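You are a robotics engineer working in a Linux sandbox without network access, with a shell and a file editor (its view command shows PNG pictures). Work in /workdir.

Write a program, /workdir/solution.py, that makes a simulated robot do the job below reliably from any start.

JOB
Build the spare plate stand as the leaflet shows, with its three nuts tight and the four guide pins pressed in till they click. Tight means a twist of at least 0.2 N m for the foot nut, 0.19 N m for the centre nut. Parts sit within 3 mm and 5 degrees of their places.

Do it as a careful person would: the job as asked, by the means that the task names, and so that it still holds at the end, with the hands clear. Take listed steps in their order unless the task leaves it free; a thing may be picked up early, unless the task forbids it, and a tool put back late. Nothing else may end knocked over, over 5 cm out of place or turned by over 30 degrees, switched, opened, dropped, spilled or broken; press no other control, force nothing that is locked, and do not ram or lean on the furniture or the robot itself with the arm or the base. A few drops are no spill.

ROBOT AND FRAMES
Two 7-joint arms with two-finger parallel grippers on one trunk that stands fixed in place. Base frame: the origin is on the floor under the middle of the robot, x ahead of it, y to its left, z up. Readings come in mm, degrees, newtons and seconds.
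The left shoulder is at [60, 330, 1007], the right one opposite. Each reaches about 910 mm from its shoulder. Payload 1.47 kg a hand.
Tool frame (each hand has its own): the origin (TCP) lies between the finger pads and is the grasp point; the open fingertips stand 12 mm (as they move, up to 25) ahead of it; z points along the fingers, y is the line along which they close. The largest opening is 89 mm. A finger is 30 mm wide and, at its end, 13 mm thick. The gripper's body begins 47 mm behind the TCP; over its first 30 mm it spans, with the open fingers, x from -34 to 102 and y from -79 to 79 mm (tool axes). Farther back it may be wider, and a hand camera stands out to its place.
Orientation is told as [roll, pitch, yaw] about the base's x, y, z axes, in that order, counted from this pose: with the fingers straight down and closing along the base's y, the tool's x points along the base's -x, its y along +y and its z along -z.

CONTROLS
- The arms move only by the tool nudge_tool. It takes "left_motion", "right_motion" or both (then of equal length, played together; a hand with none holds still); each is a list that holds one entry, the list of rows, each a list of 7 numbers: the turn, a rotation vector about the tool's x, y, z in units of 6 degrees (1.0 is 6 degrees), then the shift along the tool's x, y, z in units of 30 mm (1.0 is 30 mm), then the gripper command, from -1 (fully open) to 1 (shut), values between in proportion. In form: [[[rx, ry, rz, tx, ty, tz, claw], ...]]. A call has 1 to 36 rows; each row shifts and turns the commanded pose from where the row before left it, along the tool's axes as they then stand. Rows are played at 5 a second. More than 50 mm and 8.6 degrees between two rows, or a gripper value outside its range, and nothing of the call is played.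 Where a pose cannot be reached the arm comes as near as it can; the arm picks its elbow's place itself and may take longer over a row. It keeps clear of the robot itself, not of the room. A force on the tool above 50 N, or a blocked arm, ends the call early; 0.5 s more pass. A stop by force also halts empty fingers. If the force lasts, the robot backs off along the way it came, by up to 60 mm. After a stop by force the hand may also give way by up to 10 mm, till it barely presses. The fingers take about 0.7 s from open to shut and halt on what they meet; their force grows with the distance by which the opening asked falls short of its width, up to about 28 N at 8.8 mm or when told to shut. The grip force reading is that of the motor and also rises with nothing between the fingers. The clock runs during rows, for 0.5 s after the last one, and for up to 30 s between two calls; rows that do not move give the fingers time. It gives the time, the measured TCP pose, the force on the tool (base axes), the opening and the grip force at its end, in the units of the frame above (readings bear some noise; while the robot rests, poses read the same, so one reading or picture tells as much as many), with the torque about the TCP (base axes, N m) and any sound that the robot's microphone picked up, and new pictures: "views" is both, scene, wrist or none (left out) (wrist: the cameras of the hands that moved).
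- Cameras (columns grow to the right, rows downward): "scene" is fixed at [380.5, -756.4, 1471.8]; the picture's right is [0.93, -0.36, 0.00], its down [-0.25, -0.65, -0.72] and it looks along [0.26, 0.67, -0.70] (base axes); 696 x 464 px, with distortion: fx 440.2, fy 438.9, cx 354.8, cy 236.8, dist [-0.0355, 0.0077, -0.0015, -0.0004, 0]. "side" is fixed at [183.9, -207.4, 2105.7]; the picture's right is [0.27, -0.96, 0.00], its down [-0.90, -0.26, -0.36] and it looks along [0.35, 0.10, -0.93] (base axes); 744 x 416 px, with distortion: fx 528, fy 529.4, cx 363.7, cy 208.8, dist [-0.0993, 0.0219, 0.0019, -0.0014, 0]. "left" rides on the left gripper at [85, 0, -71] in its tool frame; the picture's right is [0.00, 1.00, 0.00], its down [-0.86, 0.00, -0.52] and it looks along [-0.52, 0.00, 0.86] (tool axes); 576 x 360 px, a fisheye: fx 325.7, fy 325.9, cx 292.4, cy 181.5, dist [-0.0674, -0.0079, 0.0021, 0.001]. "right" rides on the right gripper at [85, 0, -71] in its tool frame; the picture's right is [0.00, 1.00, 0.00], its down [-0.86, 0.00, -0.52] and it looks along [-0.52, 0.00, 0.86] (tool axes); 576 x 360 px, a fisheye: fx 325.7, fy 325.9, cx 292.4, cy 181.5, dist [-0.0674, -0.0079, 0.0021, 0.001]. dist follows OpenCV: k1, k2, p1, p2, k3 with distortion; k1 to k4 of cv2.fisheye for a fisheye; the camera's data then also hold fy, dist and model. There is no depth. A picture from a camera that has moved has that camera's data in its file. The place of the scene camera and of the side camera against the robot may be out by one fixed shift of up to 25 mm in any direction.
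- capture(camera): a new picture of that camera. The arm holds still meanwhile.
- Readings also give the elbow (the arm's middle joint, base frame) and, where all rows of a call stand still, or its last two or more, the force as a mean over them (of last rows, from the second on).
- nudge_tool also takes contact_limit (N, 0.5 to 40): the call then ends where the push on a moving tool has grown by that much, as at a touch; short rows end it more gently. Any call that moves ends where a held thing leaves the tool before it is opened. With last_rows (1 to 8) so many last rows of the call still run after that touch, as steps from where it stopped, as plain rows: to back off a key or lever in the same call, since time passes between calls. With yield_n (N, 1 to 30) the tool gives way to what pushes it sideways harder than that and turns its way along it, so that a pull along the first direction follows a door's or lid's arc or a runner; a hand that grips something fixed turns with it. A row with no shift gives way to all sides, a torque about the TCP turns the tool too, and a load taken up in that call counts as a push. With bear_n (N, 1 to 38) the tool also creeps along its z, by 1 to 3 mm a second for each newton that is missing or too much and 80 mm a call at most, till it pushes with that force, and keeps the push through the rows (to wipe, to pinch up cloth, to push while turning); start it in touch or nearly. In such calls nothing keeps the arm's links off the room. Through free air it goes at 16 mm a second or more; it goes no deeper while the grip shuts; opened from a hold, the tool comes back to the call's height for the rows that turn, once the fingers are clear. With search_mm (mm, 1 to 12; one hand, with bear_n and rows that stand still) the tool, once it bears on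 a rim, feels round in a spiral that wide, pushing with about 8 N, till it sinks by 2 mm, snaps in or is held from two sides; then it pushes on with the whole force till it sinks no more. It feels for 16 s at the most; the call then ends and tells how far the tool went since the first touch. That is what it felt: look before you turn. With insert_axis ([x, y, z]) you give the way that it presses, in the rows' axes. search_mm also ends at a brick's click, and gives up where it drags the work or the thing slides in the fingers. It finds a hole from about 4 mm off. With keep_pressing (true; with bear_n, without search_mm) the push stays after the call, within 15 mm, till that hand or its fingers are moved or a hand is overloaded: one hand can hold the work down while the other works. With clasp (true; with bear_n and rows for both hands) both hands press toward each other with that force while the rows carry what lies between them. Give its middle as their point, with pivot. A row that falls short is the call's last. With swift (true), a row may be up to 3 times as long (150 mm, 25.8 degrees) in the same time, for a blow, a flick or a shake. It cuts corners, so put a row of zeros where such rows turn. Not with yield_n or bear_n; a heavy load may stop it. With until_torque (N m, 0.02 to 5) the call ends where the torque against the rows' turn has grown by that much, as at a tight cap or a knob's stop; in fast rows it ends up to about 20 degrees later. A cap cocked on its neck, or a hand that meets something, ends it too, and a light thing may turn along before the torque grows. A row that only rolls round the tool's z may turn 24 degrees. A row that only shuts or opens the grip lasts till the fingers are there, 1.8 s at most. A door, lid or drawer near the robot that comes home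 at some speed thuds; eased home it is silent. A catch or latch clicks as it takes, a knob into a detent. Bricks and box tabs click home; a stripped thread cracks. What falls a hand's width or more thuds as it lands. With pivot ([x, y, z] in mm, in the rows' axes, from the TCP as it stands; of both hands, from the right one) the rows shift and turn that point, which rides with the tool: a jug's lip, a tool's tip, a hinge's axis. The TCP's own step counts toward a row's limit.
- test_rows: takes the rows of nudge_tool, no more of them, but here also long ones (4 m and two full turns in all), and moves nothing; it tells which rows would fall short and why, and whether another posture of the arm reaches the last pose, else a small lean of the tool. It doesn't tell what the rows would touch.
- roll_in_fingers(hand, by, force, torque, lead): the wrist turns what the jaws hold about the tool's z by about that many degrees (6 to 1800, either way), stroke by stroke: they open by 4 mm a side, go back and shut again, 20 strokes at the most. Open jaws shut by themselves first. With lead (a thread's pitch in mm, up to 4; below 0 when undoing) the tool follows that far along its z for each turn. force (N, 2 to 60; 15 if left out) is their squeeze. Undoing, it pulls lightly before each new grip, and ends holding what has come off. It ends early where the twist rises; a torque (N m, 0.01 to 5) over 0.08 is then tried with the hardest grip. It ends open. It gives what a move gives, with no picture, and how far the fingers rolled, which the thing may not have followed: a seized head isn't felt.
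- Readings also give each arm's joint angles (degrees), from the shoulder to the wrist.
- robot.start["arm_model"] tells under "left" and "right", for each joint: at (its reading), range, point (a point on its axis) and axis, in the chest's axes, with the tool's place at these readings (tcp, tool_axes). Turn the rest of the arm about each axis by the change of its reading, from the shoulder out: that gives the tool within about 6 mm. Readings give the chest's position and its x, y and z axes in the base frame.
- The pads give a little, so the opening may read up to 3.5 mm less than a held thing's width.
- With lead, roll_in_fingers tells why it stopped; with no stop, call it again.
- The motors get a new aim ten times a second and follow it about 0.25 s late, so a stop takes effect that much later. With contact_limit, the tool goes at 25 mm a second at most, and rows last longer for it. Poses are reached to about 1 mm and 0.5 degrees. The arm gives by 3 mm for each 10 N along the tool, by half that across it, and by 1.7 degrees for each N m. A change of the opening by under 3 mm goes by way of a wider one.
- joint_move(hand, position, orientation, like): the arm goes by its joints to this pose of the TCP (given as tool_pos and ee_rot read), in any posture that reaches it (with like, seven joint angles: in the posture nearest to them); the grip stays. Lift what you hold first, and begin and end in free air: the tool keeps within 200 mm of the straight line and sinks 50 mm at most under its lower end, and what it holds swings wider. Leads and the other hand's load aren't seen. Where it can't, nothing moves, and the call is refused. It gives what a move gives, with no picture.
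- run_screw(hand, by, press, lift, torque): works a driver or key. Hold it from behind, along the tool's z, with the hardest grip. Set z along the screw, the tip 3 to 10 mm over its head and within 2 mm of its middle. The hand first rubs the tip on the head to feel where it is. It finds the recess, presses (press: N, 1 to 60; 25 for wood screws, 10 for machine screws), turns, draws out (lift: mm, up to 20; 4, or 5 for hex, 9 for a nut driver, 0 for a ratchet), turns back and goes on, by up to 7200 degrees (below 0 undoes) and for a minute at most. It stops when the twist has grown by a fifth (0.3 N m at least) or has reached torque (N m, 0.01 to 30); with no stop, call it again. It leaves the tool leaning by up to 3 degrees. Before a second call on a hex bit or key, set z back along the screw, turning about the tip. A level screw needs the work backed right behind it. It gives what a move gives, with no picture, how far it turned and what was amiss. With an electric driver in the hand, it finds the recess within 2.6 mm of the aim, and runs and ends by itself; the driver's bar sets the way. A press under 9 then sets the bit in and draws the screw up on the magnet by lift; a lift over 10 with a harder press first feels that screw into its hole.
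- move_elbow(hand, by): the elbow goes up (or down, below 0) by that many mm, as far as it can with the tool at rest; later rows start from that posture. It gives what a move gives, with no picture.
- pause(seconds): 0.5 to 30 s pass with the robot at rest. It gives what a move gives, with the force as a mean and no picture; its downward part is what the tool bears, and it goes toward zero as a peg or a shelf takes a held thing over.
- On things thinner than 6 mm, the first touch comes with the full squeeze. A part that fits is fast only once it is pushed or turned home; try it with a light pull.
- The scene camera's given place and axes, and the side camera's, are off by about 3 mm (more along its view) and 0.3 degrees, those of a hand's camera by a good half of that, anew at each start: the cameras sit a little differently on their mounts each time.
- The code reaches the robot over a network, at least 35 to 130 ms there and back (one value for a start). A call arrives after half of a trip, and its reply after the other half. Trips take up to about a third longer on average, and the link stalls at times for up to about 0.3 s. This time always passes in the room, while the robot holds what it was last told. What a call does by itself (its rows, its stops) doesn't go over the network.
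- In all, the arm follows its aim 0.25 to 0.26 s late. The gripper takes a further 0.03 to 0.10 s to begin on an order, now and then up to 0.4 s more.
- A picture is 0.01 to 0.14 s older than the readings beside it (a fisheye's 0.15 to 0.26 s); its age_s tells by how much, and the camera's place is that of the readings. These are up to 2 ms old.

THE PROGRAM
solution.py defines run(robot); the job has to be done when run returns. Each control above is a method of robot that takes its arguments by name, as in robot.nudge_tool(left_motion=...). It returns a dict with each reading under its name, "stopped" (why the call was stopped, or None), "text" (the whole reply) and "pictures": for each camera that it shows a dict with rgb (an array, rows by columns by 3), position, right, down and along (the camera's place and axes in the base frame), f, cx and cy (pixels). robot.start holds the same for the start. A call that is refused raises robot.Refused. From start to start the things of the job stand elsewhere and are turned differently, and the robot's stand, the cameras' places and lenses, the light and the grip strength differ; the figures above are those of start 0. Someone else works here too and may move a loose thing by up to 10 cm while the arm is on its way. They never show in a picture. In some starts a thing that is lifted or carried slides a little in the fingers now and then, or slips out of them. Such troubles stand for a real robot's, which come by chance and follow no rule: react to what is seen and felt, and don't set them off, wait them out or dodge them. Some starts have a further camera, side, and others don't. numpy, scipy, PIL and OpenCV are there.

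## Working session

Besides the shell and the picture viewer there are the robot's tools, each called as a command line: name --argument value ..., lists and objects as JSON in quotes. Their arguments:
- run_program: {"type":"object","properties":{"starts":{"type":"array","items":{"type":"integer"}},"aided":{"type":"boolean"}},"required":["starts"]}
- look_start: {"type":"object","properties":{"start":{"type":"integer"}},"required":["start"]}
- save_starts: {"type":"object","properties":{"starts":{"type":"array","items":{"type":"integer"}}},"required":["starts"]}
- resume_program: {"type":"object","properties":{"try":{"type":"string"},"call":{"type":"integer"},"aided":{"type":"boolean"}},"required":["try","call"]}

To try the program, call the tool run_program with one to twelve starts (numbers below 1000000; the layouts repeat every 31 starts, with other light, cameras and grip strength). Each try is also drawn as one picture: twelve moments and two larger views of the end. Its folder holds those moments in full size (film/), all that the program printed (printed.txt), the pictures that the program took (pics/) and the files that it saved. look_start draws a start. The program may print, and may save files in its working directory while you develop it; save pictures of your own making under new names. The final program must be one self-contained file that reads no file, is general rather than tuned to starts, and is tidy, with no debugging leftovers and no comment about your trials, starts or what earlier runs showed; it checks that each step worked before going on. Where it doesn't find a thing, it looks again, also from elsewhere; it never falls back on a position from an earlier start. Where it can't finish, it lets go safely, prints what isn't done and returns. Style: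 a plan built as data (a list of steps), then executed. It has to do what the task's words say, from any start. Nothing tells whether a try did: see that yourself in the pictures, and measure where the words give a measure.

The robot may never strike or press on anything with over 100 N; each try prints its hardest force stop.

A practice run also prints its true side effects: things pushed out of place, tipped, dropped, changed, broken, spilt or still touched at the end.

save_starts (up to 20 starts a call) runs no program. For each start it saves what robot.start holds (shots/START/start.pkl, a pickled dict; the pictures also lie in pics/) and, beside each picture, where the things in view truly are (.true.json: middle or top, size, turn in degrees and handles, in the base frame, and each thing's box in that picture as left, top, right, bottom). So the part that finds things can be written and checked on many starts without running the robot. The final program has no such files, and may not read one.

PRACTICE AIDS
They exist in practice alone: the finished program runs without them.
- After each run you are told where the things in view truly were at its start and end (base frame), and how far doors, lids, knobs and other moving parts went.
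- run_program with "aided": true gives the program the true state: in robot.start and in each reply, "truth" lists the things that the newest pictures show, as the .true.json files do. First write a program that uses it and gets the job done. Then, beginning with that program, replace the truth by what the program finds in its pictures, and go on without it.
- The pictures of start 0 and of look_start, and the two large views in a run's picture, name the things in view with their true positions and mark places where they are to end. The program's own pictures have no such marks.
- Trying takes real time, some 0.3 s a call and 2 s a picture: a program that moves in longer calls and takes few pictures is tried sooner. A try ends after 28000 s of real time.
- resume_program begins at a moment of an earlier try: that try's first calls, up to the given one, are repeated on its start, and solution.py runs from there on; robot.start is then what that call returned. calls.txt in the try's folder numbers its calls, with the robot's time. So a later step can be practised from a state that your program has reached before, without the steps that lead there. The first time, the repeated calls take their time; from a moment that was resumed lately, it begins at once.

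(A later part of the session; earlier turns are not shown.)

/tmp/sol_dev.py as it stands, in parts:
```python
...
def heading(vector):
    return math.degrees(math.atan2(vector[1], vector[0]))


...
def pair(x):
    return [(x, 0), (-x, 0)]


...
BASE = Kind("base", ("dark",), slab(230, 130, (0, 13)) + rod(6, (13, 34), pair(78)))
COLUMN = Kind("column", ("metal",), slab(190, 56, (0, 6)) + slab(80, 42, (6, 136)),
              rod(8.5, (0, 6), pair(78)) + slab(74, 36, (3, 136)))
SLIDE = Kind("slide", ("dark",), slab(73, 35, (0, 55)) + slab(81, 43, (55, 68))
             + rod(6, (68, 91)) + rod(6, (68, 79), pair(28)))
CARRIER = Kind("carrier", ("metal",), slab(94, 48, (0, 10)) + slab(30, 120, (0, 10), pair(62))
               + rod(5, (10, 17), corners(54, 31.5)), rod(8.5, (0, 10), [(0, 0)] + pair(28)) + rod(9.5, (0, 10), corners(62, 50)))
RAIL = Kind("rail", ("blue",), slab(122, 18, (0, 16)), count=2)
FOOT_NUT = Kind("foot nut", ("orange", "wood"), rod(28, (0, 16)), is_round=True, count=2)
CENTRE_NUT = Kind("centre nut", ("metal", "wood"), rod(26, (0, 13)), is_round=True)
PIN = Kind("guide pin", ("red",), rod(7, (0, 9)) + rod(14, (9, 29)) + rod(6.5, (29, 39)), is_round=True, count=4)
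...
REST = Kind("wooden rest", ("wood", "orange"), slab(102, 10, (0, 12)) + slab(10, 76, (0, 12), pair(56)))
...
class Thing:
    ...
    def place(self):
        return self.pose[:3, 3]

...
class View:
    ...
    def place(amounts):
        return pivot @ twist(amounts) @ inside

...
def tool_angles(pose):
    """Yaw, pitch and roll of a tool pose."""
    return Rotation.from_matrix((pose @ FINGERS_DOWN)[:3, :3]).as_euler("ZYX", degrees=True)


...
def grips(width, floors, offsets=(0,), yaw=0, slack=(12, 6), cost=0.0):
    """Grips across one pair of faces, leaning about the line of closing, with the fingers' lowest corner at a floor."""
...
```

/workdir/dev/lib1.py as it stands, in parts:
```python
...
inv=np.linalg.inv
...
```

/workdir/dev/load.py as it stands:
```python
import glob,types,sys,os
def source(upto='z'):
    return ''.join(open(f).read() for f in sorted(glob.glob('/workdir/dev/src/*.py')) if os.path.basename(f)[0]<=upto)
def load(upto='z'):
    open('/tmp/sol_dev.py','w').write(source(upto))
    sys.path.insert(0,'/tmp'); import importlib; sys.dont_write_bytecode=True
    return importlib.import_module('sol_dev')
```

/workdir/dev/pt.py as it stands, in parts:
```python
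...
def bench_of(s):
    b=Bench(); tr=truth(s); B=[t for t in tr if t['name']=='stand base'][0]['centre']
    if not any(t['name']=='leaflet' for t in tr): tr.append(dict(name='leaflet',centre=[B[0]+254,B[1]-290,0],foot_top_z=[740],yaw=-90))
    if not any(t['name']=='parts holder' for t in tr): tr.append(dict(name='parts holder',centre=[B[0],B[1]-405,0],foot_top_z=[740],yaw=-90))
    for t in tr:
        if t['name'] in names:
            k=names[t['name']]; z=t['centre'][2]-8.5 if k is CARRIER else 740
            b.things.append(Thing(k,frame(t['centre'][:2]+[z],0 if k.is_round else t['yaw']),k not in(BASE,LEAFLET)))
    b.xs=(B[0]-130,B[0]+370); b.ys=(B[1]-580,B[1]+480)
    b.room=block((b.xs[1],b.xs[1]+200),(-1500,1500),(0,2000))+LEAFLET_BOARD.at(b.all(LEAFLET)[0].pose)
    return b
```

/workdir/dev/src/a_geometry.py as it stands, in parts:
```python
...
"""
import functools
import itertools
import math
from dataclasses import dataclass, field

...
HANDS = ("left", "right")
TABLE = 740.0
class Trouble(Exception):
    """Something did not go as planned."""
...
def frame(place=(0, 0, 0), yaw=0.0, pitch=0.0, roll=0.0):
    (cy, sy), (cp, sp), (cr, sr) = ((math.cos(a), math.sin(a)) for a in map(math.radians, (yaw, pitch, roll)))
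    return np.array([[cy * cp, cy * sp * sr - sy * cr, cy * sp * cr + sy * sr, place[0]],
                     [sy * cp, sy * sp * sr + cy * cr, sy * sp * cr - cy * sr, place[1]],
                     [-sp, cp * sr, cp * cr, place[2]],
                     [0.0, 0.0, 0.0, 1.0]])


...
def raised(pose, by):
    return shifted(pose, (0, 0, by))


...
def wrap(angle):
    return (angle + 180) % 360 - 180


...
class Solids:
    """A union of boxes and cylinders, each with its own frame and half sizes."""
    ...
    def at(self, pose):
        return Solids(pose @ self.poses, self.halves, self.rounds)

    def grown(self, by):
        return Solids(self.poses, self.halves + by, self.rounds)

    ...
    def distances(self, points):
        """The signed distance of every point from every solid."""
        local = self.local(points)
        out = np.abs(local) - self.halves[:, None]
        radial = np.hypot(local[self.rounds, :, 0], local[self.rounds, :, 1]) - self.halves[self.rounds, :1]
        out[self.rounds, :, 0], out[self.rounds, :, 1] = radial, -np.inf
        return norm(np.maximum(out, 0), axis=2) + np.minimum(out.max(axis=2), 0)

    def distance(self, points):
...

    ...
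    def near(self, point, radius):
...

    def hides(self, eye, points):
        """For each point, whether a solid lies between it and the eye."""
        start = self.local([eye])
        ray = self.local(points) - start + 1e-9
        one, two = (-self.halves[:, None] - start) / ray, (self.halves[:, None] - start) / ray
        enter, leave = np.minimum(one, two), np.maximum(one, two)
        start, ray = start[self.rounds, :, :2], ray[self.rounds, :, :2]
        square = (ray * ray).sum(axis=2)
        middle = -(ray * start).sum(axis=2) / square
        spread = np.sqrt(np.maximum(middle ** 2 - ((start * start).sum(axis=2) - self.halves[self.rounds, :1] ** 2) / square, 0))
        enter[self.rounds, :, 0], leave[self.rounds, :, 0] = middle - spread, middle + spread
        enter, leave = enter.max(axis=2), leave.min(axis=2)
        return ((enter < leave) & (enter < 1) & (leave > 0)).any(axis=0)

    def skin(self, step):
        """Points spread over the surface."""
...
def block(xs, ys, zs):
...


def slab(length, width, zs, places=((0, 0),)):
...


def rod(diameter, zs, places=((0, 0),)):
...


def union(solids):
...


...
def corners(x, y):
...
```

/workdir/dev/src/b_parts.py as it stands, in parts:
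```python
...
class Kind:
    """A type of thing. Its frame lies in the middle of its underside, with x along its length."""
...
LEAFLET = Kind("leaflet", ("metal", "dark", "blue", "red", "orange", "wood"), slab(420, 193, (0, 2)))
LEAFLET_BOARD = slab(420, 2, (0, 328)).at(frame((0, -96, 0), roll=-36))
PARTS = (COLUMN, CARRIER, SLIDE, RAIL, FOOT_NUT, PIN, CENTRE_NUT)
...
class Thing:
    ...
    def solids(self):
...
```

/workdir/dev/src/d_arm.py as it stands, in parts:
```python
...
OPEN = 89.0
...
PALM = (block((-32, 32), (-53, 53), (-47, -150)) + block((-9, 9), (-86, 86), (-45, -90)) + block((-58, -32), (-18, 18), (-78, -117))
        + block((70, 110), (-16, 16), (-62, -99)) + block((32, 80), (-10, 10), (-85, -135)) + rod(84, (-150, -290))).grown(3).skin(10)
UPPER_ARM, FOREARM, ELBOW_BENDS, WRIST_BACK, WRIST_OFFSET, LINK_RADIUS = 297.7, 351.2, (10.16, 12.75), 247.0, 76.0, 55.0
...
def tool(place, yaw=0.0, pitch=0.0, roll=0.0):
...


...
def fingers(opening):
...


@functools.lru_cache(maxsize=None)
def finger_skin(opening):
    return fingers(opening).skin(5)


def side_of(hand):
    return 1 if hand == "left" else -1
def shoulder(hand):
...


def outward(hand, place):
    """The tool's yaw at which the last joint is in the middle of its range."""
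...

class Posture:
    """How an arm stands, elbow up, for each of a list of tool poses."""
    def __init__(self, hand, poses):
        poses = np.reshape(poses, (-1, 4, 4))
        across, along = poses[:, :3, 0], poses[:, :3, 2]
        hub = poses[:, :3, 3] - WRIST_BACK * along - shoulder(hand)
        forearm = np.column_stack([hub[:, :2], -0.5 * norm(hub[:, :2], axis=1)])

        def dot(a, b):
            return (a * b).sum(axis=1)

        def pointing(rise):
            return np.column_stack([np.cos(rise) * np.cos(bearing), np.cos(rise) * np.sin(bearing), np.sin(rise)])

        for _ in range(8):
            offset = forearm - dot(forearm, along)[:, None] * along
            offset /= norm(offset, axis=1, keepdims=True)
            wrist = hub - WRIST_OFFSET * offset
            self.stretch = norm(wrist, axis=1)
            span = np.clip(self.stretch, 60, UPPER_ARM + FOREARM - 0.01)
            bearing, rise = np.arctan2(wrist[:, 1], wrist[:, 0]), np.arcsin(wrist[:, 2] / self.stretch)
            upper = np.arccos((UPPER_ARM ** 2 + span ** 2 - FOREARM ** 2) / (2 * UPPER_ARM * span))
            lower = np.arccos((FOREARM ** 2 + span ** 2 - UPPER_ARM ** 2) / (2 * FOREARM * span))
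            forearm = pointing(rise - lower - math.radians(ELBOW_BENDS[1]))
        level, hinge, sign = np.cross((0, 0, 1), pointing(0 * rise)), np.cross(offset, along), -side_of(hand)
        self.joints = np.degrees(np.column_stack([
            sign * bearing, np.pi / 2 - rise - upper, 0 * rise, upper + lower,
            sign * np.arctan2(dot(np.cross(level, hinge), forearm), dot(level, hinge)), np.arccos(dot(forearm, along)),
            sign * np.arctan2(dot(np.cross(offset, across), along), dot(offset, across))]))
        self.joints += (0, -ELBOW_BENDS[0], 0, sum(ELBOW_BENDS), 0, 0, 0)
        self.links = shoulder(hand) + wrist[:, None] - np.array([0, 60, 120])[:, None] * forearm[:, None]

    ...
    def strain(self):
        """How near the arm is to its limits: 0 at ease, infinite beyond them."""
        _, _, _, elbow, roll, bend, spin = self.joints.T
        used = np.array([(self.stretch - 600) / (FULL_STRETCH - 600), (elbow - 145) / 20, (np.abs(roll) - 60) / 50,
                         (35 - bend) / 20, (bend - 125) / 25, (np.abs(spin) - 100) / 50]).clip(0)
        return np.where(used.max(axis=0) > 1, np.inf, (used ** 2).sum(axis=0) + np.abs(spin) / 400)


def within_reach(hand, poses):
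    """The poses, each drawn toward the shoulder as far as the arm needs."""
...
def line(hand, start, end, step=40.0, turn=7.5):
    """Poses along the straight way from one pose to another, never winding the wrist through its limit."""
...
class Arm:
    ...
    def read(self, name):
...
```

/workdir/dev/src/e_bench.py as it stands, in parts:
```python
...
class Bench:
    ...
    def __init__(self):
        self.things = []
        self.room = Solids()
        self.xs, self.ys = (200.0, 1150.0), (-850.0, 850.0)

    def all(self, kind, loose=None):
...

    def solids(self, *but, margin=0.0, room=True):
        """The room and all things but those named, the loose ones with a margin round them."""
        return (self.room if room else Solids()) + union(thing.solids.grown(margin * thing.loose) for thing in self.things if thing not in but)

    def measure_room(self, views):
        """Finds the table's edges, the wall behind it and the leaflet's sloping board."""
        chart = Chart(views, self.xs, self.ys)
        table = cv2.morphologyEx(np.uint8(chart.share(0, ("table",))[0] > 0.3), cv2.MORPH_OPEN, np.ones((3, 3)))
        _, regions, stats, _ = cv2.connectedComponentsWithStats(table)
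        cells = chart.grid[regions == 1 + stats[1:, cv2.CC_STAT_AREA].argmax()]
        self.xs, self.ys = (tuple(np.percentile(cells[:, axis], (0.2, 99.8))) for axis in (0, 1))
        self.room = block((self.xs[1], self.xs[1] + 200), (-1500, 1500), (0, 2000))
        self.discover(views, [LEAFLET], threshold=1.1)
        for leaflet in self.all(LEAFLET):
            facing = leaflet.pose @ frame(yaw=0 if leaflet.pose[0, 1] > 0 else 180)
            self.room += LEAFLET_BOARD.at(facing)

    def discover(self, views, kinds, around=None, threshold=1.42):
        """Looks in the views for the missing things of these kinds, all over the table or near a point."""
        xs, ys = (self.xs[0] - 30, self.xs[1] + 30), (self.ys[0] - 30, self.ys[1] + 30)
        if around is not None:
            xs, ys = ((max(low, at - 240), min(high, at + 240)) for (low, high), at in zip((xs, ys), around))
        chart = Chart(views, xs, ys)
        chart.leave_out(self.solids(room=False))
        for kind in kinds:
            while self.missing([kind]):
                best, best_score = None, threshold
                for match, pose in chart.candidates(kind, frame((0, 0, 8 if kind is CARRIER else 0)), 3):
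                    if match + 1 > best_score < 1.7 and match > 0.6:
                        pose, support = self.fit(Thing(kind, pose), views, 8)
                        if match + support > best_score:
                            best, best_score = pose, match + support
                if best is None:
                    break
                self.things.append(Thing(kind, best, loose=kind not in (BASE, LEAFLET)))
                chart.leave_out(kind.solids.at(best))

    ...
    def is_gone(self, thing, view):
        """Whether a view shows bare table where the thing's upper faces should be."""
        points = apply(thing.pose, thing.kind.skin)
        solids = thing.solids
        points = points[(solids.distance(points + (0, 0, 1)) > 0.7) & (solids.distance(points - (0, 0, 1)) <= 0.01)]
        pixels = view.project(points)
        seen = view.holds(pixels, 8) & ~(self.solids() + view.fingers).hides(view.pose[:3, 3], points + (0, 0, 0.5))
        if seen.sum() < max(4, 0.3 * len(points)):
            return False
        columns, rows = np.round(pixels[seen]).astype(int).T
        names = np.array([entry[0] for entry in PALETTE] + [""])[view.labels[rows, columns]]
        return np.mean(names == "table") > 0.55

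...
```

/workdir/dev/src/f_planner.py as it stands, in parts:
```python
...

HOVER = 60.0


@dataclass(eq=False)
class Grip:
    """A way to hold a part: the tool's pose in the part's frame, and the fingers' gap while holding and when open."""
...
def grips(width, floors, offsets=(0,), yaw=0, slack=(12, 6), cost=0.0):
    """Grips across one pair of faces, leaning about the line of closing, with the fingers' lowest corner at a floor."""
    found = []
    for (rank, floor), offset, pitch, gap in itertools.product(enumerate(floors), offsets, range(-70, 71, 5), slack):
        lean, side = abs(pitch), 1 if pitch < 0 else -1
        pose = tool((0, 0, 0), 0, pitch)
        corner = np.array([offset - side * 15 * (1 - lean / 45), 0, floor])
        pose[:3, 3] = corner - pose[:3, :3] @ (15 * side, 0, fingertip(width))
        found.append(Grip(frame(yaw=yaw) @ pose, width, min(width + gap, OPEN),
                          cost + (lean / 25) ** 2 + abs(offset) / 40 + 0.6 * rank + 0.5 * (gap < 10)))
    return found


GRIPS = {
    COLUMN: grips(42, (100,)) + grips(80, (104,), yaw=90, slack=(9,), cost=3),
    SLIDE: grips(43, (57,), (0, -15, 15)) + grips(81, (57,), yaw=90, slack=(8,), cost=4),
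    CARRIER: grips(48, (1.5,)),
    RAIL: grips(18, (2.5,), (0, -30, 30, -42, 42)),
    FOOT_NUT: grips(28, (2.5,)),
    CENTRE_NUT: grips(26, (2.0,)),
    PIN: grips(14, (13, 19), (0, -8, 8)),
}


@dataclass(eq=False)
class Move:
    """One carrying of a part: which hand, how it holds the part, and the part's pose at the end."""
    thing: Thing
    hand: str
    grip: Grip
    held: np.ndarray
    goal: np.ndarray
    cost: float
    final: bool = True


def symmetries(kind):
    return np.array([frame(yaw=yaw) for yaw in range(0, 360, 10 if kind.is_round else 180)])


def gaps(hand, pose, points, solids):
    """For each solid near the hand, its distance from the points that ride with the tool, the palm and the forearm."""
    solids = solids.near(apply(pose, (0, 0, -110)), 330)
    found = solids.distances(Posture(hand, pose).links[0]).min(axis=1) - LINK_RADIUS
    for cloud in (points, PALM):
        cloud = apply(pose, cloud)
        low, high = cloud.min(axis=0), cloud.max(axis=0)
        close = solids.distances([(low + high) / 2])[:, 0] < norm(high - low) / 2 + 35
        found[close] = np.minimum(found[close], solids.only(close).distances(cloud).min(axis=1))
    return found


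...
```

```bash
cd /workdir; python3 - <<'E'
p='dev/src/a_geometry.py'; s=open(p).read()
s=s.replace('''    def hides(self, eye, points):''','''    def gaps(self, poses, others, rise=0.0):
        """The least room between these solids, set at each pose and swept up by rise, and each of the others."""
        mine = poses[:, None] @ self.poses
        mine[..., 2, 3] += rise / 2
        found = others.distances(mine[..., :3, 3].reshape(-1, 3)).T.reshape(*mine.shape[:2], -1)
        found -= norm(self.halves, axis=1)[:, None] + rise / 2
        pose, own, other = np.nonzero(found < 30)
        a, b = mine[pose, own], others.poses[other]
        axes_a, axes_b = a[:, :3, :3].transpose(0, 2, 1), b[:, :3, :3].transpose(0, 2, 1)
        axes = np.concatenate([axes_a, axes_b, np.cross(axes_a[:, :, None], axes_b[:, None]).reshape(-1, 9, 3) + 1e-9], axis=1)
        axes /= norm(axes, axis=2, keepdims=True)
        room = np.abs(axes @ (b - a)[:, :3, 3:])[..., 0] - np.abs(axes[..., 2]) * rise / 2
        for placed, halves, rounds in ((a, self.halves[own], self.rounds[own]), (b, others.halves[other], others.rounds[other])):
            x, y, z = (np.abs(axes @ placed[:, :3, :3]) * halves[:, None]).transpose(2, 0, 1)
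            room -= np.where(rounds[:, None], np.hypot(x, y), x + y) + z
        found[pose, own, other] = room.max(axis=1, initial=-np.inf)
        return found.min(axis=1)

    def hides(self, eye, points):''')
s=s.replace("import functools\n","")
open(p,'w').write(s)

p='dev/src/d_arm.py'; s=open(p).read()
s=s.replace(".grown(3).skin(10)",".grown(3)")
s=s.replace('''@functools.lru_cache(maxsize=None)
def finger_skin(opening):
    return fingers(opening).skin(5)


''','')
open(p,'w').write(s)

p='dev/src/b_parts.py'; s=open(p).read()
s=s.replace("LEAFLET_BOARD = slab(420, 2, (0, 328)).at(frame((0, -96, 0), roll=-36))",'LEAFLET_BOARD = Kind("leaflet\'s board", (), slab(420, 2, (0, 328)).at(frame((0, -96, 0), roll=-36)))')
open(p,'w').write(s)

p='dev/src/e_bench.py'; s=open(p).read()
s=s.replace('''    def solids(self, *but, margin=0.0, room=True):
        """The room and all things but those named, the loose ones with a margin round them."""
        return (self.room if room else Solids()) + union(thing.solids.grown(margin * thing.loose) for thing in self.things if thing not in but)
''','''    def solids(self, *but):
        return union(thing.solids for thing in self.things if thing not in but)

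    def obstacles(self, *but):
        """The room and all things but those named, the loose ones with a margin round them."""
        return self.room + union(thing.solids.grown(2.0 * thing.loose) for thing in self.things if thing not in but)
''')
s=s.replace("self.solids(room=False)","self.solids()")
s=s.replace("        self.room = Solids()\n","        self.room = block((200, 1500), (-1500, 1500), (TABLE - 100, TABLE))\n")
s=s.replace("        self.room = block((self.xs[1]","        self.room += block((self.xs[1]")
s=s.replace("            self.room += LEAFLET_BOARD.at(facing)","            self.things.append(Thing(LEAFLET_BOARD, facing, loose=False))")
open(p,'w').write(s)

p='dev/src/f_planner.py'; s=open(p).read()
s=s.replace("range(-70, 71, 5)","LEANS").replace("HOVER = 60.0\n","HOVER = 60.0\nLEANS = (0, *(sign * lean for lean in (10, 18, 25, 32, 39, 46, 55, 65) for sign in (1, -1)))\n")
s=s.replace("10 if kind.is_round","15 if kind.is_round")
s=s[:s.index("def gaps(hand")]+'''def room_around(hand, poses, riding, solids, rise=0.0):
    """For each tool pose and each solid, the room left by the palm, the forearm and what else rides with the tool."""
    links = Posture(hand, poses).links
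    forearm = solids.distances(links.reshape(-1, 3)).T.reshape(*links.shape[:2], -1).min(axis=1) - LINK_RADIUS
    return np.minimum((PALM + riding).gaps(poses, solids, rise), forearm)


def crowding(hand, poses, grip, solids, rise):
    """How tight it is to come down to each pose, close, open and rise again: 0 with room to spare, infinite if impossible."""
    room = room_around(hand, poses, fingers(grip.opening) + fingers(grip.width + 1), solids, rise)
    return np.where(room.min(axis=1) < 0.6, np.inf, 2 * ((1 - room / 10).clip(0) ** 2).sum(axis=1))


class Options:
    """The costs of holding a part with one hand at each of a set of poses, worked out only as far as needed."""

    def __init__(self, hand, choices, poses, solids, rise):
        self.hand, self.choices, self.poses, self.rise = hand, choices, poses, rise
        self.solids = solids.near(poses[0, :3, 3], 480)
        self.tools = poses[None] @ np.array([grip.pose for grip in choices])[:, None]
        self.strain = np.maximum(*(Posture(hand, raised(self.tools, by)).strain for by in (0, rise))).reshape(len(choices), -1)

    def best(self, index, limit):
        """The cheapest pose for a grip and its cost, which is infinite if there is none under the limit."""
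        costs = np.where(self.strain[index] < limit, self.strain[index], np.inf)
        possible = np.isfinite(costs)
        if possible.any():
            costs[possible] += crowding(self.hand, self.tools[index, possible], self.choices[index], self.solids, self.rise)
        return self.poses[costs.argmin()], costs.min()


def plan_carry(bench, thing, goals, rise, hands=HANDS, limit=30.0):
    """The best way to carry a thing to one of the goals in one go, or None."""
    choices, turns, others, best = GRIPS[thing.kind], symmetries(thing.kind), bench.obstacles(thing), None
    for hand in hands:
        picks = Options(hand, choices, thing.pose @ turns, others + thing.solids.grown(-0.5), HOVER)
        puts = Options(hand, choices, np.concatenate([goal @ turns for goal in goals]), others, rise)
        bounds = np.array([grip.cost for grip in choices]) + picks.strain.min(axis=1) + puts.strain.min(axis=1)
        for index in np.argsort(bounds):
            grip = choices[index]
            if bounds[index] + 2 >= limit:
                break
            end, put_cost = puts.best(index, limit - grip.cost - picks.strain[index].min())
            start, pick_cost = picks.best(index, limit - grip.cost - put_cost)
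            if grip.cost + pick_cost + put_cost < limit:
                limit, turn = grip.cost + pick_cost + put_cost, inv(thing.pose) @ start
                best = Move(thing, hand, grip, turn @ grip.pose, end @ inv(turn), limit)
    return best


def route(hand, start, end, riding, solids):
    """A path up, across and down that keeps the hand and what it holds well clear of everything."""
    best, least = None, -20.0
    low = max(start[2, 3], end[2, 3])
    for top in np.arange(low, max(low, 1120) + 1, 25):
        stops = [start, raised(start, top - start[2, 3]), raised(end, top - end[2, 3]), end]
        path = np.array(within_reach(hand, [start] + [pose for a, b in zip(stops, stops[1:]) if not np.allclose(a, b)
                                                      for pose in line(hand, a, b, 36)]))
        room = room_around(hand, path, riding, solids)
        away = norm(path[:, :3, 3] - path[[0, -1], None, :3, 3], axis=2)
        wanted = np.minimum(28, (room[[0, -1], None].clip(max=8) - 1 + 0.3 * away[..., None]).min(axis=0))
        spare = (room - wanted).min()
        if spare > least:
            best, least = list(path[1:]) or [end], spare
        if spare >= 0:
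            break
    if best is None:
        raise Trouble("there is no clear path")
    return best
'''
open(p,'w').write(s)
p='dev/pt.py'; s=open(p).read()
s=s.replace("b.room=block((b.xs[1],b.xs[1]+200),(-1500,1500),(0,2000))+LEAFLET_BOARD.at(b.all(LEAFLET)[0].pose)","b.room+=block((b.xs[1],b.xs[1]+200),(-1500,1500),(0,2000)); b.things.append(Thing(LEAFLET_BOARD,b.all(LEAFLET)[0].pose,False))")
open(p,'w').write(s)
E
export OMP_NUM_THREADS=1; (timeout 500 python3 /tmp/p1.py $(seq 0 2 30) > /tmp/o1 2>&1 &  sleep 3; timeout 500 python3 /tmp/p1.py $(seq 1 2 30) > /tmp/o2 2>&1; wait); sort -n /tmp/o1 /tmp/o2
```

```text
0  col:r46/6 foo:r-25/5 foo:l-25/4 sli:r0/4 car:NONE cen:l10/3 rai:l10/7 rai:l10/7 gui:r10/3 gui:r-10/3 gui:r10/3 gui:r-10/3 16s
1  col:l0/2 foo:r-18/4 foo:l-18/4 sli:l32/6 car:r0/3 cen:l25/5 rai:r10/7 rai:l18/7 gui:r10/3 gui:r-10/3 gui:r10/4 gui:r-10/3 15s
2  col:l-32/5 foo:l-25/4 foo:l-25/4 sli:l0/4 car:NONE cen:r-25/5 rai:l-10/7 rai:l-10/7 gui:l18/4 gui:r0/4 gui:r25/5 gui:r18/4 12s
3  col:l0/3 foo:r-18/5 foo:NONE sli:l18/4 car:r10/3 cen:l0/3 rai:l-10/7 rai:l10/7 gui:r10/4 gui:r-10/3 gui:l18/4 gui:r18/4 17s
4  col:l10/3 foo:r-25/4 foo:l55/10 sli:NONE car:r10/3 cen:r10/3 rai:r18/7 rai:l10/7 gui:r10/3 gui:r-10/3 gui:l18/4 gui:r0/4 12s
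5  col:l-46/6 foo:r-18/4 foo:l-25/4 sli:l0/4 car:r18/4 cen:l0/3 rai:l-10/7 rai:l-10/7 gui:r18/4 gui:r0/4 gui:r32/5 gui:r-18/4 10s
6  col:l0/2 foo:l-18/4 foo:l-25/5 sli:l0/4 car:r0/3 cen:l10/4 rai:l-10/7 rai:l-10/7 gui:l10/3 gui:r-10/3 gui:r18/4 gui:r-10/4 13s
7  col:l10/2 foo:r-25/4 foo:l-18/4 sli:l0/4 car:r0/3 cen:r18/4 rai:l10/7 rai:NONE gui:r10/3 gui:r-10/3 gui:r10/4 gui:r-10/3 11s
8  col:l-39/5 foo:r-18/4 foo:l-18/4 sli:l0/4 car:r-18/4 cen:r0/3 rai:r10/7 rai:l10/7 gui:r10/3 gui:r-10/3 gui:r0/4 gui:r-10/3 17s
9  col:l0/2 foo:l-18/4 foo:l-25/7 sli:l0/4 car:l0/3 cen:l10/4 rai:l-10/7 rai:l-10/7 gui:l10/3 gui:r-10/3 gui:r10/4 gui:r-10/4 15s
10  col:l18/3 foo:r-18/4 foo:r-18/4 sli:r0/4 car:NONE cen:l-25/5 rai:l10/7 rai:l-10/7 gui:r10/3 gui:r-10/3 gui:r10/3 gui:r-10/3 15s
11  col:l0/2 foo:l-18/4 foo:l-25/5 sli:l0/4 car:r-32/7 cen:r0/3 rai:l-10/7 rai:l-10/7 gui:r10/4 gui:r-10/3 gui:l18/4 gui:r-25/4 29s
12  col:l18/2 foo:l-25/5 foo:l-25/5 sli:l0/4 car:NONE cen:l65/12 rai:r10/7 rai:l10/7 gui:r10/4 gui:r-10/3 gui:r10/4 gui:r-10/3 14s
13  col:l10/2 foo:l-18/4 foo:r-18/5 sli:r0/4 car:l46/10 cen:r0/3 rai:l-10/7 rai:l-10/7 gui:r10/4 gui:r-10/3 gui:r10/3 gui:r-10/3 12s
14  col:l10/2 foo:r-18/4 foo:l-25/4 sli:l0/4 car:r0/3 cen:l0/3 rai:r-10/7 rai:l10/7 gui:r10/4 gui:r-10/3 gui:r10/4 gui:l-10/4 19s
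15  col:l0/2 foo:r-25/5 foo:l-18/4 sli:r0/4 car:r0/3 cen:l10/3 rai:l10/7 rai:r18/9 gui:r10/3 gui:r-10/3 gui:r10/3 gui:r-10/3 12s
16  col:l10/2 foo:r-18/4 foo:l-18/4 sli:l18/4 car:r0/3 cen:r32/6 rai:r10/7 rai:l-10/7 gui:r10/3 gui:r-10/3 gui:r0/4 gui:r0/4 18s
17  col:l18/2 foo:l-18/4 foo:l-25/4 sli:l0/4 car:r0/3 cen:l18/4 rai:l-10/7 rai:r10/7 gui:r10/4 gui:r-10/3 gui:r10/4 gui:r-10/3 14s
18  col:l10/3 foo:l-18/4 foo:l-18/4 sli:l0/4 car:NONE cen:l18/4 rai:l-10/7 rai:l-10/7 gui:r10/4 gui:r-10/3 gui:l0/4 gui:r-10/4 18s
19  col:l10/2 foo:r-25/4 foo:r-25/5 sli:r0/4 car:NONE cen:r0/5 rai:r10/7 rai:l-10/7 gui:r10/3 gui:r-10/3 gui:r10/3 gui:r-10/4 16s
20  col:l0/2 foo:r-18/4 foo:r-25/4 sli:l10/4 car:r0/3 cen:l0/3 rai:r10/7 rai:l-10/7 gui:r10/4 gui:r-10/3 gui:r10/3 gui:r-10/4 16s
21  col:l10/2 foo:r-18/4 foo:r-18/4 sli:r10/4 car:r0/3 cen:r0/3 rai:r10/7 rai:l10/7 gui:r10/4 gui:r-10/3 gui:r10/4 gui:l-25/5 27s
22  col:l39/5 foo:r-18/4 foo:l-18/4 sli:r32/7 car:NONE cen:r10/3 rai:r18/7 rai:l10/7 gui:r10/3 gui:r-10/3 gui:r10/4 gui:r-10/3 11s
23  col:l0/2 foo:r-18/4 foo:r-18/4 sli:l0/4 car:r0/3 cen:l0/3 rai:r18/7 rai:l18/7 gui:r10/4 gui:r-10/3 gui:r10/4 gui:r-10/3 14s
24  col:l10/2 foo:r-25/4 foo:r-25/6 sli:l-46/8 car:r0/3 cen:l10/4 rai:l-18/7 rai:l10/7 gui:r10/3 gui:r-10/3 gui:r18/4 gui:r0/4 12s
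25  col:l10/2 foo:l-18/4 foo:l-25/4 sli:l0/4 car:r-18/5 cen:l0/4 rai:l-10/7 rai:l-10/7 gui:l10/3 gui:r-10/3 gui:r10/3 gui:r-10/3 14s
26  col:r46/7 foo:r-25/5 foo:l-25/4 sli:r0/4 car:r0/3 cen:r-10/5 rai:l-25/8 rai:l10/8 gui:r10/3 gui:r-10/3 gui:r10/3 gui:r-10/3 11s
27  col:l10/2 foo:l-18/4 foo:l-18/4 sli:l0/4 car:r0/3 cen:l0/3 rai:r10/7 rai:l-10/7 gui:r10/4 gui:r-10/3 gui:r10/4 gui:l-25/4 24s
28  col:l0/2 foo:l-18/4 foo:l-18/4 sli:l0/4 car:r-10/6 cen:l0/3 rai:l-10/7 rai:l-18/7 gui:r10/4 gui:r-10/3 gui:r10/4 gui:r-10/3 15s
29  col:l10x/6 foo:r-32/5 foo:l-18/4 sli:l10/4 car:r-18/4 cen:l10/4 rai:l-18/7 rai:NONE gui:r10/3 gui:r-10/3 gui:r18/4 gui:r0/4 11s
30  col:l0/2 foo:l-18/4 foo:r-18/4 sli:l10/4 car:l0/3 cen:r-10/4 rai:l-10/7 rai:r10/7 gui:r0/4 gui:r-10/3 gui:r10/4 gui:r-10/4 20s
```

```bash
cd /workdir; cat > /tmp/p3.py <<'E'
UPTO='f'; exec(open('/workdir/dev/pt.py').read())
import sol_dev
for s,k in((3,FOOT_NUT),(4,SLIDE),(7,RAIL),(29,RAIL),(4,FOOT_NUT),(12,CENTRE_NUT)):
    b=bench_of(s); t=max(b.all(k),key=lambda t:t.place[0]); print(s,k.name,t.place,heading(t.pose[:3,0]))
    for x in b.things:
        if x.kind is COLUMN: x.pose=b.all(BASE)[0].pose@frame((0,0,13)); x.loose=False
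    for mis in (0,15,30,45,60,-15,-30,-45,-60) if not k.is_round else (0,):
      ch=GRIPS[k] if mis==0 else grips({SLIDE:43,RAIL:18}[k],({SLIDE:57,RAIL:2.5}[k],),(0,-30,30) if k is RAIL else (0,),yaw=mis,slack=(89,))
      for h in HANDS:
        o=Options(h,ch,t.pose@symmetries(k),b.obstacles(t)+(t.solids.grown(-.5) if mis==0 else Solids()),60); R=[]
        for i,g in enumerate(ch):
            P,c=o.best(i,30)
            if c<30: R.append((round(c+g.cost,1),round(tool_angles(g.pose)[1]),g.width,round(Posture(h,P@g.pose).stretch[0])))
        if R: print('   ',mis,h,sorted(R)[:4])
E
python3 /tmp/p3.py
```

```text
3 foot nut [916. 255. 740.] 0.0
4 slide [917. 188. 740.] 44.0
    -30 left [(np.float64(6.4), 55, 43, 640), (np.float64(6.5), -55, 43, 640), (np.float64(8.8), 65, 43, 638), (np.float64(9.6), -65, 43, 638)]
    -45 left [(np.float64(5.1), 46, 43, 638)]
    -60 left [(np.float64(5.2), 46, 43, 637)]
7 rail [845.  67. 740.] -83.0
    30 left [(np.float64(4.3), 32, 18, 632), (np.float64(4.6), -32, 18, 632), (np.float64(4.8), -39, 18, 621), (np.float64(4.8), 39, 18, 621)]
    45 left [(np.float64(3.5), 25, 18, 631), (np.float64(3.8), 32, 18, 639), (np.float64(3.9), 32, 18, 612), (np.float64(4.4), 39, 18, 625)]
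    60 left [(np.float64(3.2), 25, 18, 623), (np.float64(3.5), 32, 18, 631), (np.float64(4.3), 32, 18, 602)]
29 rail [861. 112. 740.] -118.00000000000001
    60 left [(np.float64(5.4), -39, 18, 638), (np.float64(5.4), 39, 18, 638), (np.float64(6.1), 46, 18, 630), (np.float64(7.2), 55, 18, 640)]
    -45 left [(np.float64(4.2), 32, 18, 630), (np.float64(4.6), -32, 18, 630), (np.float64(4.7), 39, 18, 619), (np.float64(4.7), 39, 18, 639)]
    -60 left [(np.float64(3.6), 25, 18, 631), (np.float64(3.8), 32, 18, 639), (np.float64(3.9), 32, 18, 612), (np.float64(4.5), 39, 18, 625)]
4 foot nut [856.  20. 740.] 0.0
    0 left [(np.float64(9.3), 55, 28, 638), (np.float64(9.8), 55, 28, 638), (np.float64(11.8), 65, 28, 636), (np.float64(12.3), 65, 28, 636)]
12 centre nut [837.   1. 740.] 0.0
    0 left [(np.float64(6.6), 39, 26, 632), (np.float64(7.1), 39, 26, 632), (np.float64(7.5), 46, 26, 633), (np.float64(8.0), 46, 26, 633)]
```

```bash
cd /workdir; python3 - <<'E'
p='dev/src/d_arm.py'; s=open(p).read()
old=s[s.index("        forearm = np.column_stack([hub"):s.index("        level, hinge, sign")]
new='''        forearm = np.column_stack([hub[:, :2], -0.5 * norm(hub[:, :2], axis=1)])

        def dot(a, b):
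            return (a * b).sum(axis=1)

        def square_to_tool(vector):
            return vector - dot(vector, along)[:, None] * along

        def pointing(rise):
            return np.column_stack([np.cos(rise) * np.cos(bearing), np.cos(rise) * np.sin(bearing), np.sin(rise)])

        ahead = square_to_tool(hub * (1, 1, 0))
        ahead /= norm(ahead, axis=1, keepdims=True)
        for _ in range(8):
            offset = square_to_tool(forearm)
            offset += np.maximum(0.3 - dot(offset, ahead), 0)[:, None] * ahead
            offset /= norm(offset, axis=1, keepdims=True)
            wrist = hub - WRIST_OFFSET * offset
            self.stretch = norm(wrist, axis=1)
            span = np.clip(self.stretch, 60, UPPER_ARM + FOREARM - 0.01)
            bearing, rise = np.arctan2(wrist[:, 1], wrist[:, 0]), np.arcsin(wrist[:, 2] / self.stretch)
            upper = np.arccos((UPPER_ARM ** 2 + span ** 2 - FOREARM ** 2) / (2 * UPPER_ARM * span))
            lower = np.arccos((FOREARM ** 2 + span ** 2 - UPPER_ARM ** 2) / (2 * FOREARM * span))
            forearm = pointing(rise - lower - math.radians(ELBOW_BENDS[1]))
'''
s=s.replace(old,new)
s=s.replace("np.arccos(dot(forearm, along)),","np.arctan2(dot(forearm, offset), dot(forearm, along)),")
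s=s.replace("(35 - bend) / 20,","(35 - bend) / 55,")
open(p,'w').write(s)

p='dev/src/e_bench.py'; s=open(p).read()
s=s.replace("thing.solids.grown(2.0 * thing.loose) for","thing.solids.grown(2.0 * (thing.loose and thing.kind is not REST))\n                                 for")
open(p,'w').write(s)

p='dev/src/f_planner.py'; s=open(p).read()
s=s.replace("CARRIER: grips(48, (1.5,)),","CARRIER: grips(48, (2.0, 4.0)),")
s=s.replace('''    PIN: grips(14, (13, 19), (0, -8, 8)),
}
''','''    PIN: grips(14, (13, 19), (0, -8, 8)),
}
# Grips set askew, whose closing turns a part that lies crosswise at the end of the arm's reach.
SKEW_GRIPS = {
    SLIDE: [grip for yaw in (-30, 30) for grip in grips(70, (40,), yaw=yaw, slack=(OPEN,))],
    RAIL: [grip for yaw, width in ((30, 45), (45, 62)) for side in (1, -1) for grip in grips(width, (4,), yaw=side * yaw, slack=(OPEN,))],
}
''')
s=s.replace('''def route(hand''','''def free_poses(bench, thing):
    """Groups of poses on bare table, those with most room and nearest to both arms first."""
    kind, others = thing.kind, bench.solids(thing)
    edge = 30 + kind.radius / 2
    xs, ys = (np.arange(low + edge, high - edge, 20) for low, high in (bench.xs, bench.ys))
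    spots = np.stack(np.meshgrid(xs, ys, [TABLE]), -1).reshape(-1, 3)
    room = others.distance(spots + (0, 0, 6)) - kind.radius
    costs = np.max([norm(spots - shoulder(hand), axis=1) for hand in HANDS], axis=0) - 4 * room.clip(max=40)
    for _ in range(14):
        spot = spots[costs.argmin()]
        costs[norm(spots - spot, axis=1) < 50] = np.inf
        poses = np.array([frame(spot, yaw) for yaw in range(0, 1 if kind.is_round else 180, 30)])
        poses = poses[kind.solids.gaps(poses, others).min(axis=1) > 12]
        if len(poses):
            yield list(poses)


def plan_staging(bench, thing, is_better):
    """A way to set a thing down elsewhere on the table, at a pose for which is_better holds, or None."""
    start = thing.pose
    for poses in free_poses(bench, thing):
        move = plan_carry(bench, thing, poses, HOVER)
        if move:
            thing.pose = move.goal
            good, thing.pose = is_better(), start
            if good:
                return replace(move, purpose="stage")
    return None


def plan_twist(bench, thing):
    """A skew grip that turns a thing where it lies, or None."""
    choices, best = SKEW_GRIPS.get(thing.kind), None
    swept = rod(2 * thing.kind.radius, (1, 10)).gaps(thing.pose[None], bench.solids(thing))
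    for hand in HANDS if choices and swept.min() > 0 else ():
        picks = Options(hand, choices, thing.pose @ symmetries(thing.kind), bench.obstacles(thing) + thing.solids, HOVER)
        for index, grip in enumerate(choices):
            start, cost = picks.best(index, 10)
            if cost + grip.cost < (best.cost if best else np.inf):
                best = Move(thing, hand, grip, inv(thing.pose) @ start @ grip.pose, thing.pose, cost + grip.cost, "twist")
    return best


def plan_move(bench, things, goal, rise):
    """The next move that brings one of the things to the goal or nearer to it, or None."""
    best = None
    for thing in sorted(things, key=lambda thing: norm(thing.place - goal[:3, 3])):
        best = plan_carry(bench, thing, [goal], rise, best.cost - 1 if best else 30) or best
    if best and best.cost < 11:
        return best
    for thing in things:
        limit = best.cost - 3 if best else 30
        move = plan_staging(bench, thing, lambda: plan_carry(bench, thing, [goal], rise, limit))
        if move and move.cost < limit:
            return move
    return best or next(filter(None, (plan_twist(bench, thing) for thing in things)), None)


def plan_strokes(bench, kind, seated, *but):
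    """The hand, the grip and the run of yaws with which a nut is best turned down to its seat, or None."""
    best, best_score = None, -np.inf
    solids = bench.obstacles(*but).near(seated[:3, 3], 400)
    for hand, grip in itertools.product(HANDS, GRIPS[kind]):
        if grip.cost > 3 or grip.opening < grip.width + 10:
            continue
        yaws = outward(hand, seated[:3, 3]) + np.arange(140, -141, -10)
        poses = np.array([frame(seated[:3, 3], yaw) @ grip.pose for yaw in yaws])
        costs = Posture(hand, poses).strain + crowding(hand, poses, grip, solids, 25)
        for first, steps in itertools.product(range(len(yaws)), range(4, 13)):
            run = costs[first:first + steps + 1]
            score = 4 * math.log(steps) - run.max() - grip.cost / 2
            if len(run) > steps and score > best_score:
                best, best_score = (hand, grip, yaws[first], yaws[first + steps]), score
    return best


def route(hand''')
s=s.replace("def plan_carry(bench, thing, goals, rise, hands=HANDS, limit=30.0):","def plan_carry(bench, thing, goals, rise, limit=30.0):").replace("    for hand in hands:\n","    for hand in HANDS:\n")
s=s.replace("    final: bool = True\n",'    purpose: str = "fit"\n')
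open(p,'w').write(s)
E
sed -i 's/^from dataclasses import dataclass, field/from dataclasses import dataclass, field, replace/' dev/src/a_geometry.py
cat > /tmp/p1.py <<'E'
UPTO='f'; exec(open('/workdir/dev/pt.py').read())
SE=[(COLUMN,(0,0,13),21),(FOOT_NUT,(78,0,25),9),(FOOT_NUT,(-78,0,25),9),(SLIDE,(0,0,94),55),(CARRIER,(0,0,162),23),(CENTRE_NUT,(0,0,176),9),(RAIL,(0,31.5,172),7),(RAIL,(0,-31.5,172),7)]+[(PIN,(x,y,166),9) for x,y in corners(62,50)]
for s in map(int,sys.argv[1:]):
    b=bench_of(s); B=b.all(BASE)[0].pose; t0=time.time(); out=''
    for k,o,e in SE:
        goal=B@frame(o); out+=f' {k.name[:3]}:'
        for it in range(4):
            m=plan_move(b,b.all(k,True),goal,e+20)
            if not m: t=b.all(k,True)[0]; out+='NONE'; break
            t=m.thing; pit=tool_angles(m.grip.pose)[1]
            if m.purpose!='fit' or abs(pit)>33 or m.cost>8: out+=f'{m.hand[0]}{pit:.0f}'+('x' if m.grip.width>75 else '')+f'/{m.cost:.0f}'
            if m.purpose=='fit': break
            out+='>'+m.purpose+str(m.goal[:2,3])+'>'
            t.pose=m.goal if m.purpose=='stage' else t.pose@frame(yaw=wrap(2*tool_angles(m.grip.pose)[0])/2)
        t.pose=goal@frame((0,0,-6 if k is FOOT_NUT else -4 if k is CENTRE_NUT else -3 if k is PIN else 0)); t.loose=False
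        if 'nut' in k.name:
            st=plan_strokes(b,k,t.pose,t); out+='[NONE]' if not st else f'[{st[0][0]}{tool_angles(st[1].pose)[1]:.0f} {st[2]-st[3]:.0f}]'
    print(s,out,f'{time.time()-t0:.0f}s',flush=True)
E
export OMP_NUM_THREADS=1; (timeout 560 python3 /tmp/p1.py $(seq 0 2 30) > /tmp/o1 2>&1 &  sleep 3; timeout 560 python3 /tmp/p1.py $(seq 1 2 30) > /tmp/o2 2>&1; wait); sort -n /tmp/o1 /tmp/o2
```

```text
0  col:r46/6 foo:[r-25 70] foo:[NONE] sli: car: cen:[r25 120] rai: rai: gui: gui: gui: gui: 11s
1  col: foo:[r-25 70] foo:[l-25 50] sli: car: cen:[r25 120] rai: rai: gui: gui: gui: gui: 10s
2  col: foo:[r-25 50] foo:[l39 60] sli: car: cen:[l18 100] rai: rai: gui: gui: gui: gui: 9s
3  col: foo:[r-25 50] foo:l46/8[l-25 60] sli: car: cen:[l18 90] rai: rai: gui: gui: gui: gui: 11s
4  col: foo:[r-25 60] foo:l46/7[l-25 50] sli:NONE car: cen:[r18 90] rai: rai: gui: gui: gui: gui: 10s
5  col:l-46/6 foo:[r-25 50] foo:[NONE] sli: car: cen:[l18 100] rai: rai: gui: gui: gui: gui: 10s
6  col: foo:[l-25 70] foo:[NONE] sli: car: cen:[l-25 120] rai: rai: gui: gui: gui: gui: 11s
7  col: foo:[r-25 60] foo:[l-25 40] sli: car: cen:[r25 110] rai: rai:l39/5>twist[845.  67.]> gui: gui: gui: gui: 10s
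8  col:l-39/5 foo:[r-25 60] foo:[l39 70] sli: car: cen:[r-25 120] rai: rai: gui: gui: gui: gui: 16s
9  col: foo:[l-25 70] foo:[NONE] sli: car: cen:[r-25 110] rai: rai: gui: gui: gui: gui: 16s
10  col: foo:[r-25 60] foo:[r-25 40] sli: car: cen:[r-25 120] rai: rai: gui: gui: gui: gui: 15s
11  col: foo:[l-25 80] foo:[r-25 60] sli: car: cen:[l-25 110] rai: rai: gui: gui: gui: gui: 22s
12  col: foo:[r-25 60] foo:[NONE] sli: car: cen:l65/12[r25 110] rai: rai: gui: gui: gui: gui: 20s
13  col: foo:[l-25 50] foo:[NONE] sli: car: cen:[r32 120] rai: rai: gui: gui: gui: gui: 15s
14  col: foo:[r-25 60] foo:[r-25 70] sli: car: cen:[r-25 120] rai: rai: gui: gui: gui: gui: 12s
15  col: foo:[r-25 70] foo:[l39 70] sli: car: cen:[r25 120] rai: rai:r18/9 gui: gui: gui: gui: 11s
16  col: foo:[r-25 80] foo:[r-25 70] sli: car: cen:[r-25 120] rai: rai: gui: gui: gui: gui: 13s
17  col: foo:[l-25 50] foo:[l-25 60] sli: car: cen:[r32 120] rai: rai: gui: gui: gui: gui: 13s
18  col: foo:[l-25 70] foo:[l-25 60] sli: car: cen:[l-25 120] rai: rai: gui: gui: gui: gui: 14s
19  col: foo:[r-25 60] foo:[NONE] sli: car: cen:[r-25 120] rai: rai: gui: gui: gui: gui: 17s
20  col: foo:[r-25 60] foo:[r-25 70] sli: car: cen:[r-25 120] rai: rai: gui: gui: gui: gui: 13s
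21  col: foo:[r-25 70] foo:[r-25 80] sli: car: cen:[r-25 110] rai: rai: gui: gui: gui: gui: 29s
22  col:l39/5 foo:[r-25 80] foo:[l-25 40] sli: car: cen:[r25 110] rai:l-25/8 rai: gui: gui: gui: gui: 12s
23  col: foo:[r-25 60] foo:[l39 40] sli: car: cen:[l32 120] rai: rai: gui: gui: gui: gui: 11s
24  col: foo:[r-25 60] foo:[l-25 50] sli:l-46/8 car: cen:[r18 90] rai: rai: gui: gui: gui: gui: 11s
25  col: foo:[l-25 50] foo:[NONE] sli: car: cen:[r32 120] rai: rai: gui: gui: gui: gui: 13s
26  col:r46/6 foo:[r-25 80] foo:[l-25 40] sli: car: cen:[r25 110] rai: rai: gui: gui: gui: gui: 9s
27  col: foo:[r-25 60] foo:[l39 80] sli: car: cen:[l32 120] rai: rai: gui: gui: gui: gui: 17s
28  col: foo:[l-25 50] foo:[l39 70] sli: car: cen:[r32 120] rai: rai: gui: gui: gui: gui: 12s
29  col: foo:[r-25 60] foo:[NONE] sli: car: cen:[r18 90] rai: rai:NONE gui: gui: gui: gui: 8s
30  col: foo:[l-25 70] foo:[r-25 80] sli: car: cen:[r-25 110] rai: rai: gui: gui: gui: gui: 17s
```

```bash
cd /workdir; python3 - <<'E'
p='dev/src/f_planner.py'; s=open(p).read()
s=s.replace("2 * ((1 - room / 10).clip(0) ** 2).sum(axis=1)","3 * ((1 - room / 5).clip(0) ** 2).sum(axis=1)")
s=s.replace("CENTRE_NUT: grips(26, (2.0,))","CENTRE_NUT: grips(26, (3.0,))")
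old=s[s.index("SKEW_GRIPS = {"):s.index("@dataclass(eq=False)\nclass Move")]
s=s.replace(old,'''SKEW_GRIPS = {kind: [replace(grip, width=OPEN - 2) for yaw in yaws for grip in grips(width, floors, yaw=yaw, slack=(OPEN,))]
              for kind, width, floors, yaws in ((SLIDE, 43, (48, 57), (-22, 22, -32, 32)), (RAIL, 18, (3,), (-30, 30, -45, 45)))}


''')
s=s.replace('''def free_poses(bench, thing):''','''def free_poses(bench, thing, keep_out):''').replace("kind, others = thing.kind, bench.solids(thing)\n","kind, others = thing.kind, bench.solids(thing) + keep_out\n")
s=s.replace("def plan_staging(bench, thing, is_better):","def plan_staging(bench, thing, is_better, keep_out=Solids()):").replace("in free_poses(bench, thing):","in free_poses(bench, thing, keep_out):")
open(p,'w').write(s)
p='/tmp/p1.py'; s=open(p).read()
s=s.replace("        for it in range(4):","""        if k is FOOT_NUT and o[0]>0:
            sl=b.all(SLIDE)[0]
            def arc(*but):
                return min((st[2]-st[3] if st else 0) for st in (plan_strokes(b,k,B@frame((x,0,19)),*but) for x in (78,-78)))
            a0,a1=arc(),arc(sl)
            if a0<50 and a1>a0:
                m=plan_staging(b,sl,lambda:arc()>=min(a1,50),rod(220,(0,50),pair(178)).at(B)); out+=f'(SL {a0:.0f}>{a1:.0f} '+(str(m.goal[:2,3]-B[:2,3]) if m else 'NONE')+')'
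                if m: sl.pose=m.goal
        for it in range(4):""")
open(p,'w').write(s)
E
export OMP_NUM_THREADS=1; (timeout 560 python3 /tmp/p1.py $(seq 0 2 30) > /tmp/o1 2>&1 &  sleep 3; timeout 560 python3 /tmp/p1.py $(seq 1 2 30) > /tmp/o2 2>&1; wait); sort -n /tmp/o1 /tmp/o2 | sed 's/ gui:\( \|$\)/ /g; s/ gui: / /g'
```

```text
0  col:r46/6 foo:(SL 0>50 [202.9 132.9])[r-25 60] foo:[l-25 50] sli: car: cen:[r-18 110] rai: rai: gui: 10s
1  col: foo:[r-25 60] foo:[l-25 50] sli: car: cen:[r-18 110] rai: rai: gui: 7s
2  col: foo:[r-25 50] foo:[l39 60] sli: car: cen:[l10 120] rai: rai: gui: 6s
3  col: foo:[r-25 60] foo:l46/8[l-25 60] sli: car: cen:[r10 120] rai: rai: gui: 7s
4  col: foo:[r-25 60] foo:l46/7[l-25 60] sli:l55x/6>twist[917. 188.]>l46/8 car: cen:[l10 120] rai: rai: gui: 6s
5  col:l-46/7 foo:(SL 0>50 [162.9  12.9])[r-25 50] foo:[l-25 70] sli: car: cen:[l10 120] rai: rai: gui: 8s
6  col: foo:(SL 0>60 [122.9 -27.1])[l-25 70] foo:[l-25 60] sli: car: cen:[l-25 120] rai: rai: gui: 6s
7  col: foo:(SL 40>50 [122.9  32.9])[r-25 60] foo:[l-25 50] sli: car: cen:[r-10 120] rai: rai:l32x/3>twist[845.  67.]> gui: 8s
8  col:l-39/6 foo:[r-25 60] foo:[r-25 50] sli: car: cen:[r-25 120] rai: rai: gui: 7s
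9  col: foo:(SL 0>60 [202.9 192.9])[l-25 70] foo:[r-25 60] sli: car: cen:[l-25 120] rai: rai: gui: 8s
10  col: foo:(SL 40>60 [162.9  72.9])[r-25 60] foo:[r-25 70] sli: car: cen:[r-25 120] rai: rai: gui: 9s
11  col: foo:[l-25 60] foo:[r-25 60] sli: car: cen:[r-25 120] rai: rai: gui: 20s
12  col: foo:(SL 0>50 [162.9  -7.1])[r-25 60] foo:[l-25 50] sli: car: cen:l65/11[r-10 120] rai: rai: gui: 9s
13  col: foo:(SL 0>50 [182.9  -7.1])[r-25 50] foo:[l-25 60] sli: car: cen:[l-18 110] rai: rai: gui: 9s
14  col: foo:[r-25 60] foo:[r-25 70] sli: car: cen:[r-25 120] rai: rai: gui: 6s
15  col: foo:[r-25 60] foo:[l39 60] sli: car: cen:[r-18 110] rai: rai: gui: 8s
16  col: foo:[r-25 70] foo:[r-25 60] sli: car: cen:[r-25 120] rai: rai: gui: 7s
17  col: foo:[r-25 50] foo:[l-25 60] sli: car: cen:[l-18 110] rai: rai: gui: 6s
18  col: foo:[l-25 70] foo:[l-25 60] sli: car: cen:[l-25 120] rai: rai: gui: 6s
19  col: foo:(SL 0>60 [142.9  72.9])[r-25 60] foo:NONE[r-25 70] sli: car: cen:[r-25 120] rai: rai: gui: 17s
20  col: foo:[r-25 60] foo:[r-25 70] sli: car: cen:[r-25 120] rai: rai: gui: 6s
21  col: foo:[r-25 70] foo:[r-25 60] sli: car: cen:[r-18 110] rai: rai: gui: 15s
22  col:l39/5 foo:[r-25 60] foo:[l-25 50] sli: car: cen:[r10 120] rai: rai: gui: 6s
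23  col: foo:(SL 40>50 [202.9 132.9])[r-25 60] foo:[l-25 50] sli: car: cen:[r-18 110] rai: rai: gui: 7s
24  col: foo:[r-25 60] foo:[l-25 60] sli:l-46/8 car: cen:[l10 120] rai: rai: gui: 7s
25  col: foo:(SL 0>50 [142.9  -7.1])[r-25 50] foo:[l-25 60] sli: car: cen:[l-18 110] rai: rai: gui: 7s
26  col:r46/6 foo:(SL 40>50 [-77.1 352.9])[r-25 60] foo:[l-25 50] sli: car: cen:[r10 120] rai: rai: gui: 6s
27  col: foo:[r-25 60] foo:[l39 60] sli: car: cen:[r-18 110] rai: rai: gui: 7s
28  col: foo:[r-25 50] foo:[l39 60] sli: car: cen:[l-18 110] rai: rai: gui: 6s
29  col: foo:(SL 0>60 [262.9  12.9])[r-25 60] foo:[l-25 60] sli:l65/13 car: cen:[l10 120] rai: rai:l39x/4>twist[861. 112.]> gui: 7s
30  col: foo:[l-25 70] foo:[r-25 60] sli: car: cen:[l-25 120] rai: rai: gui: 7s
```

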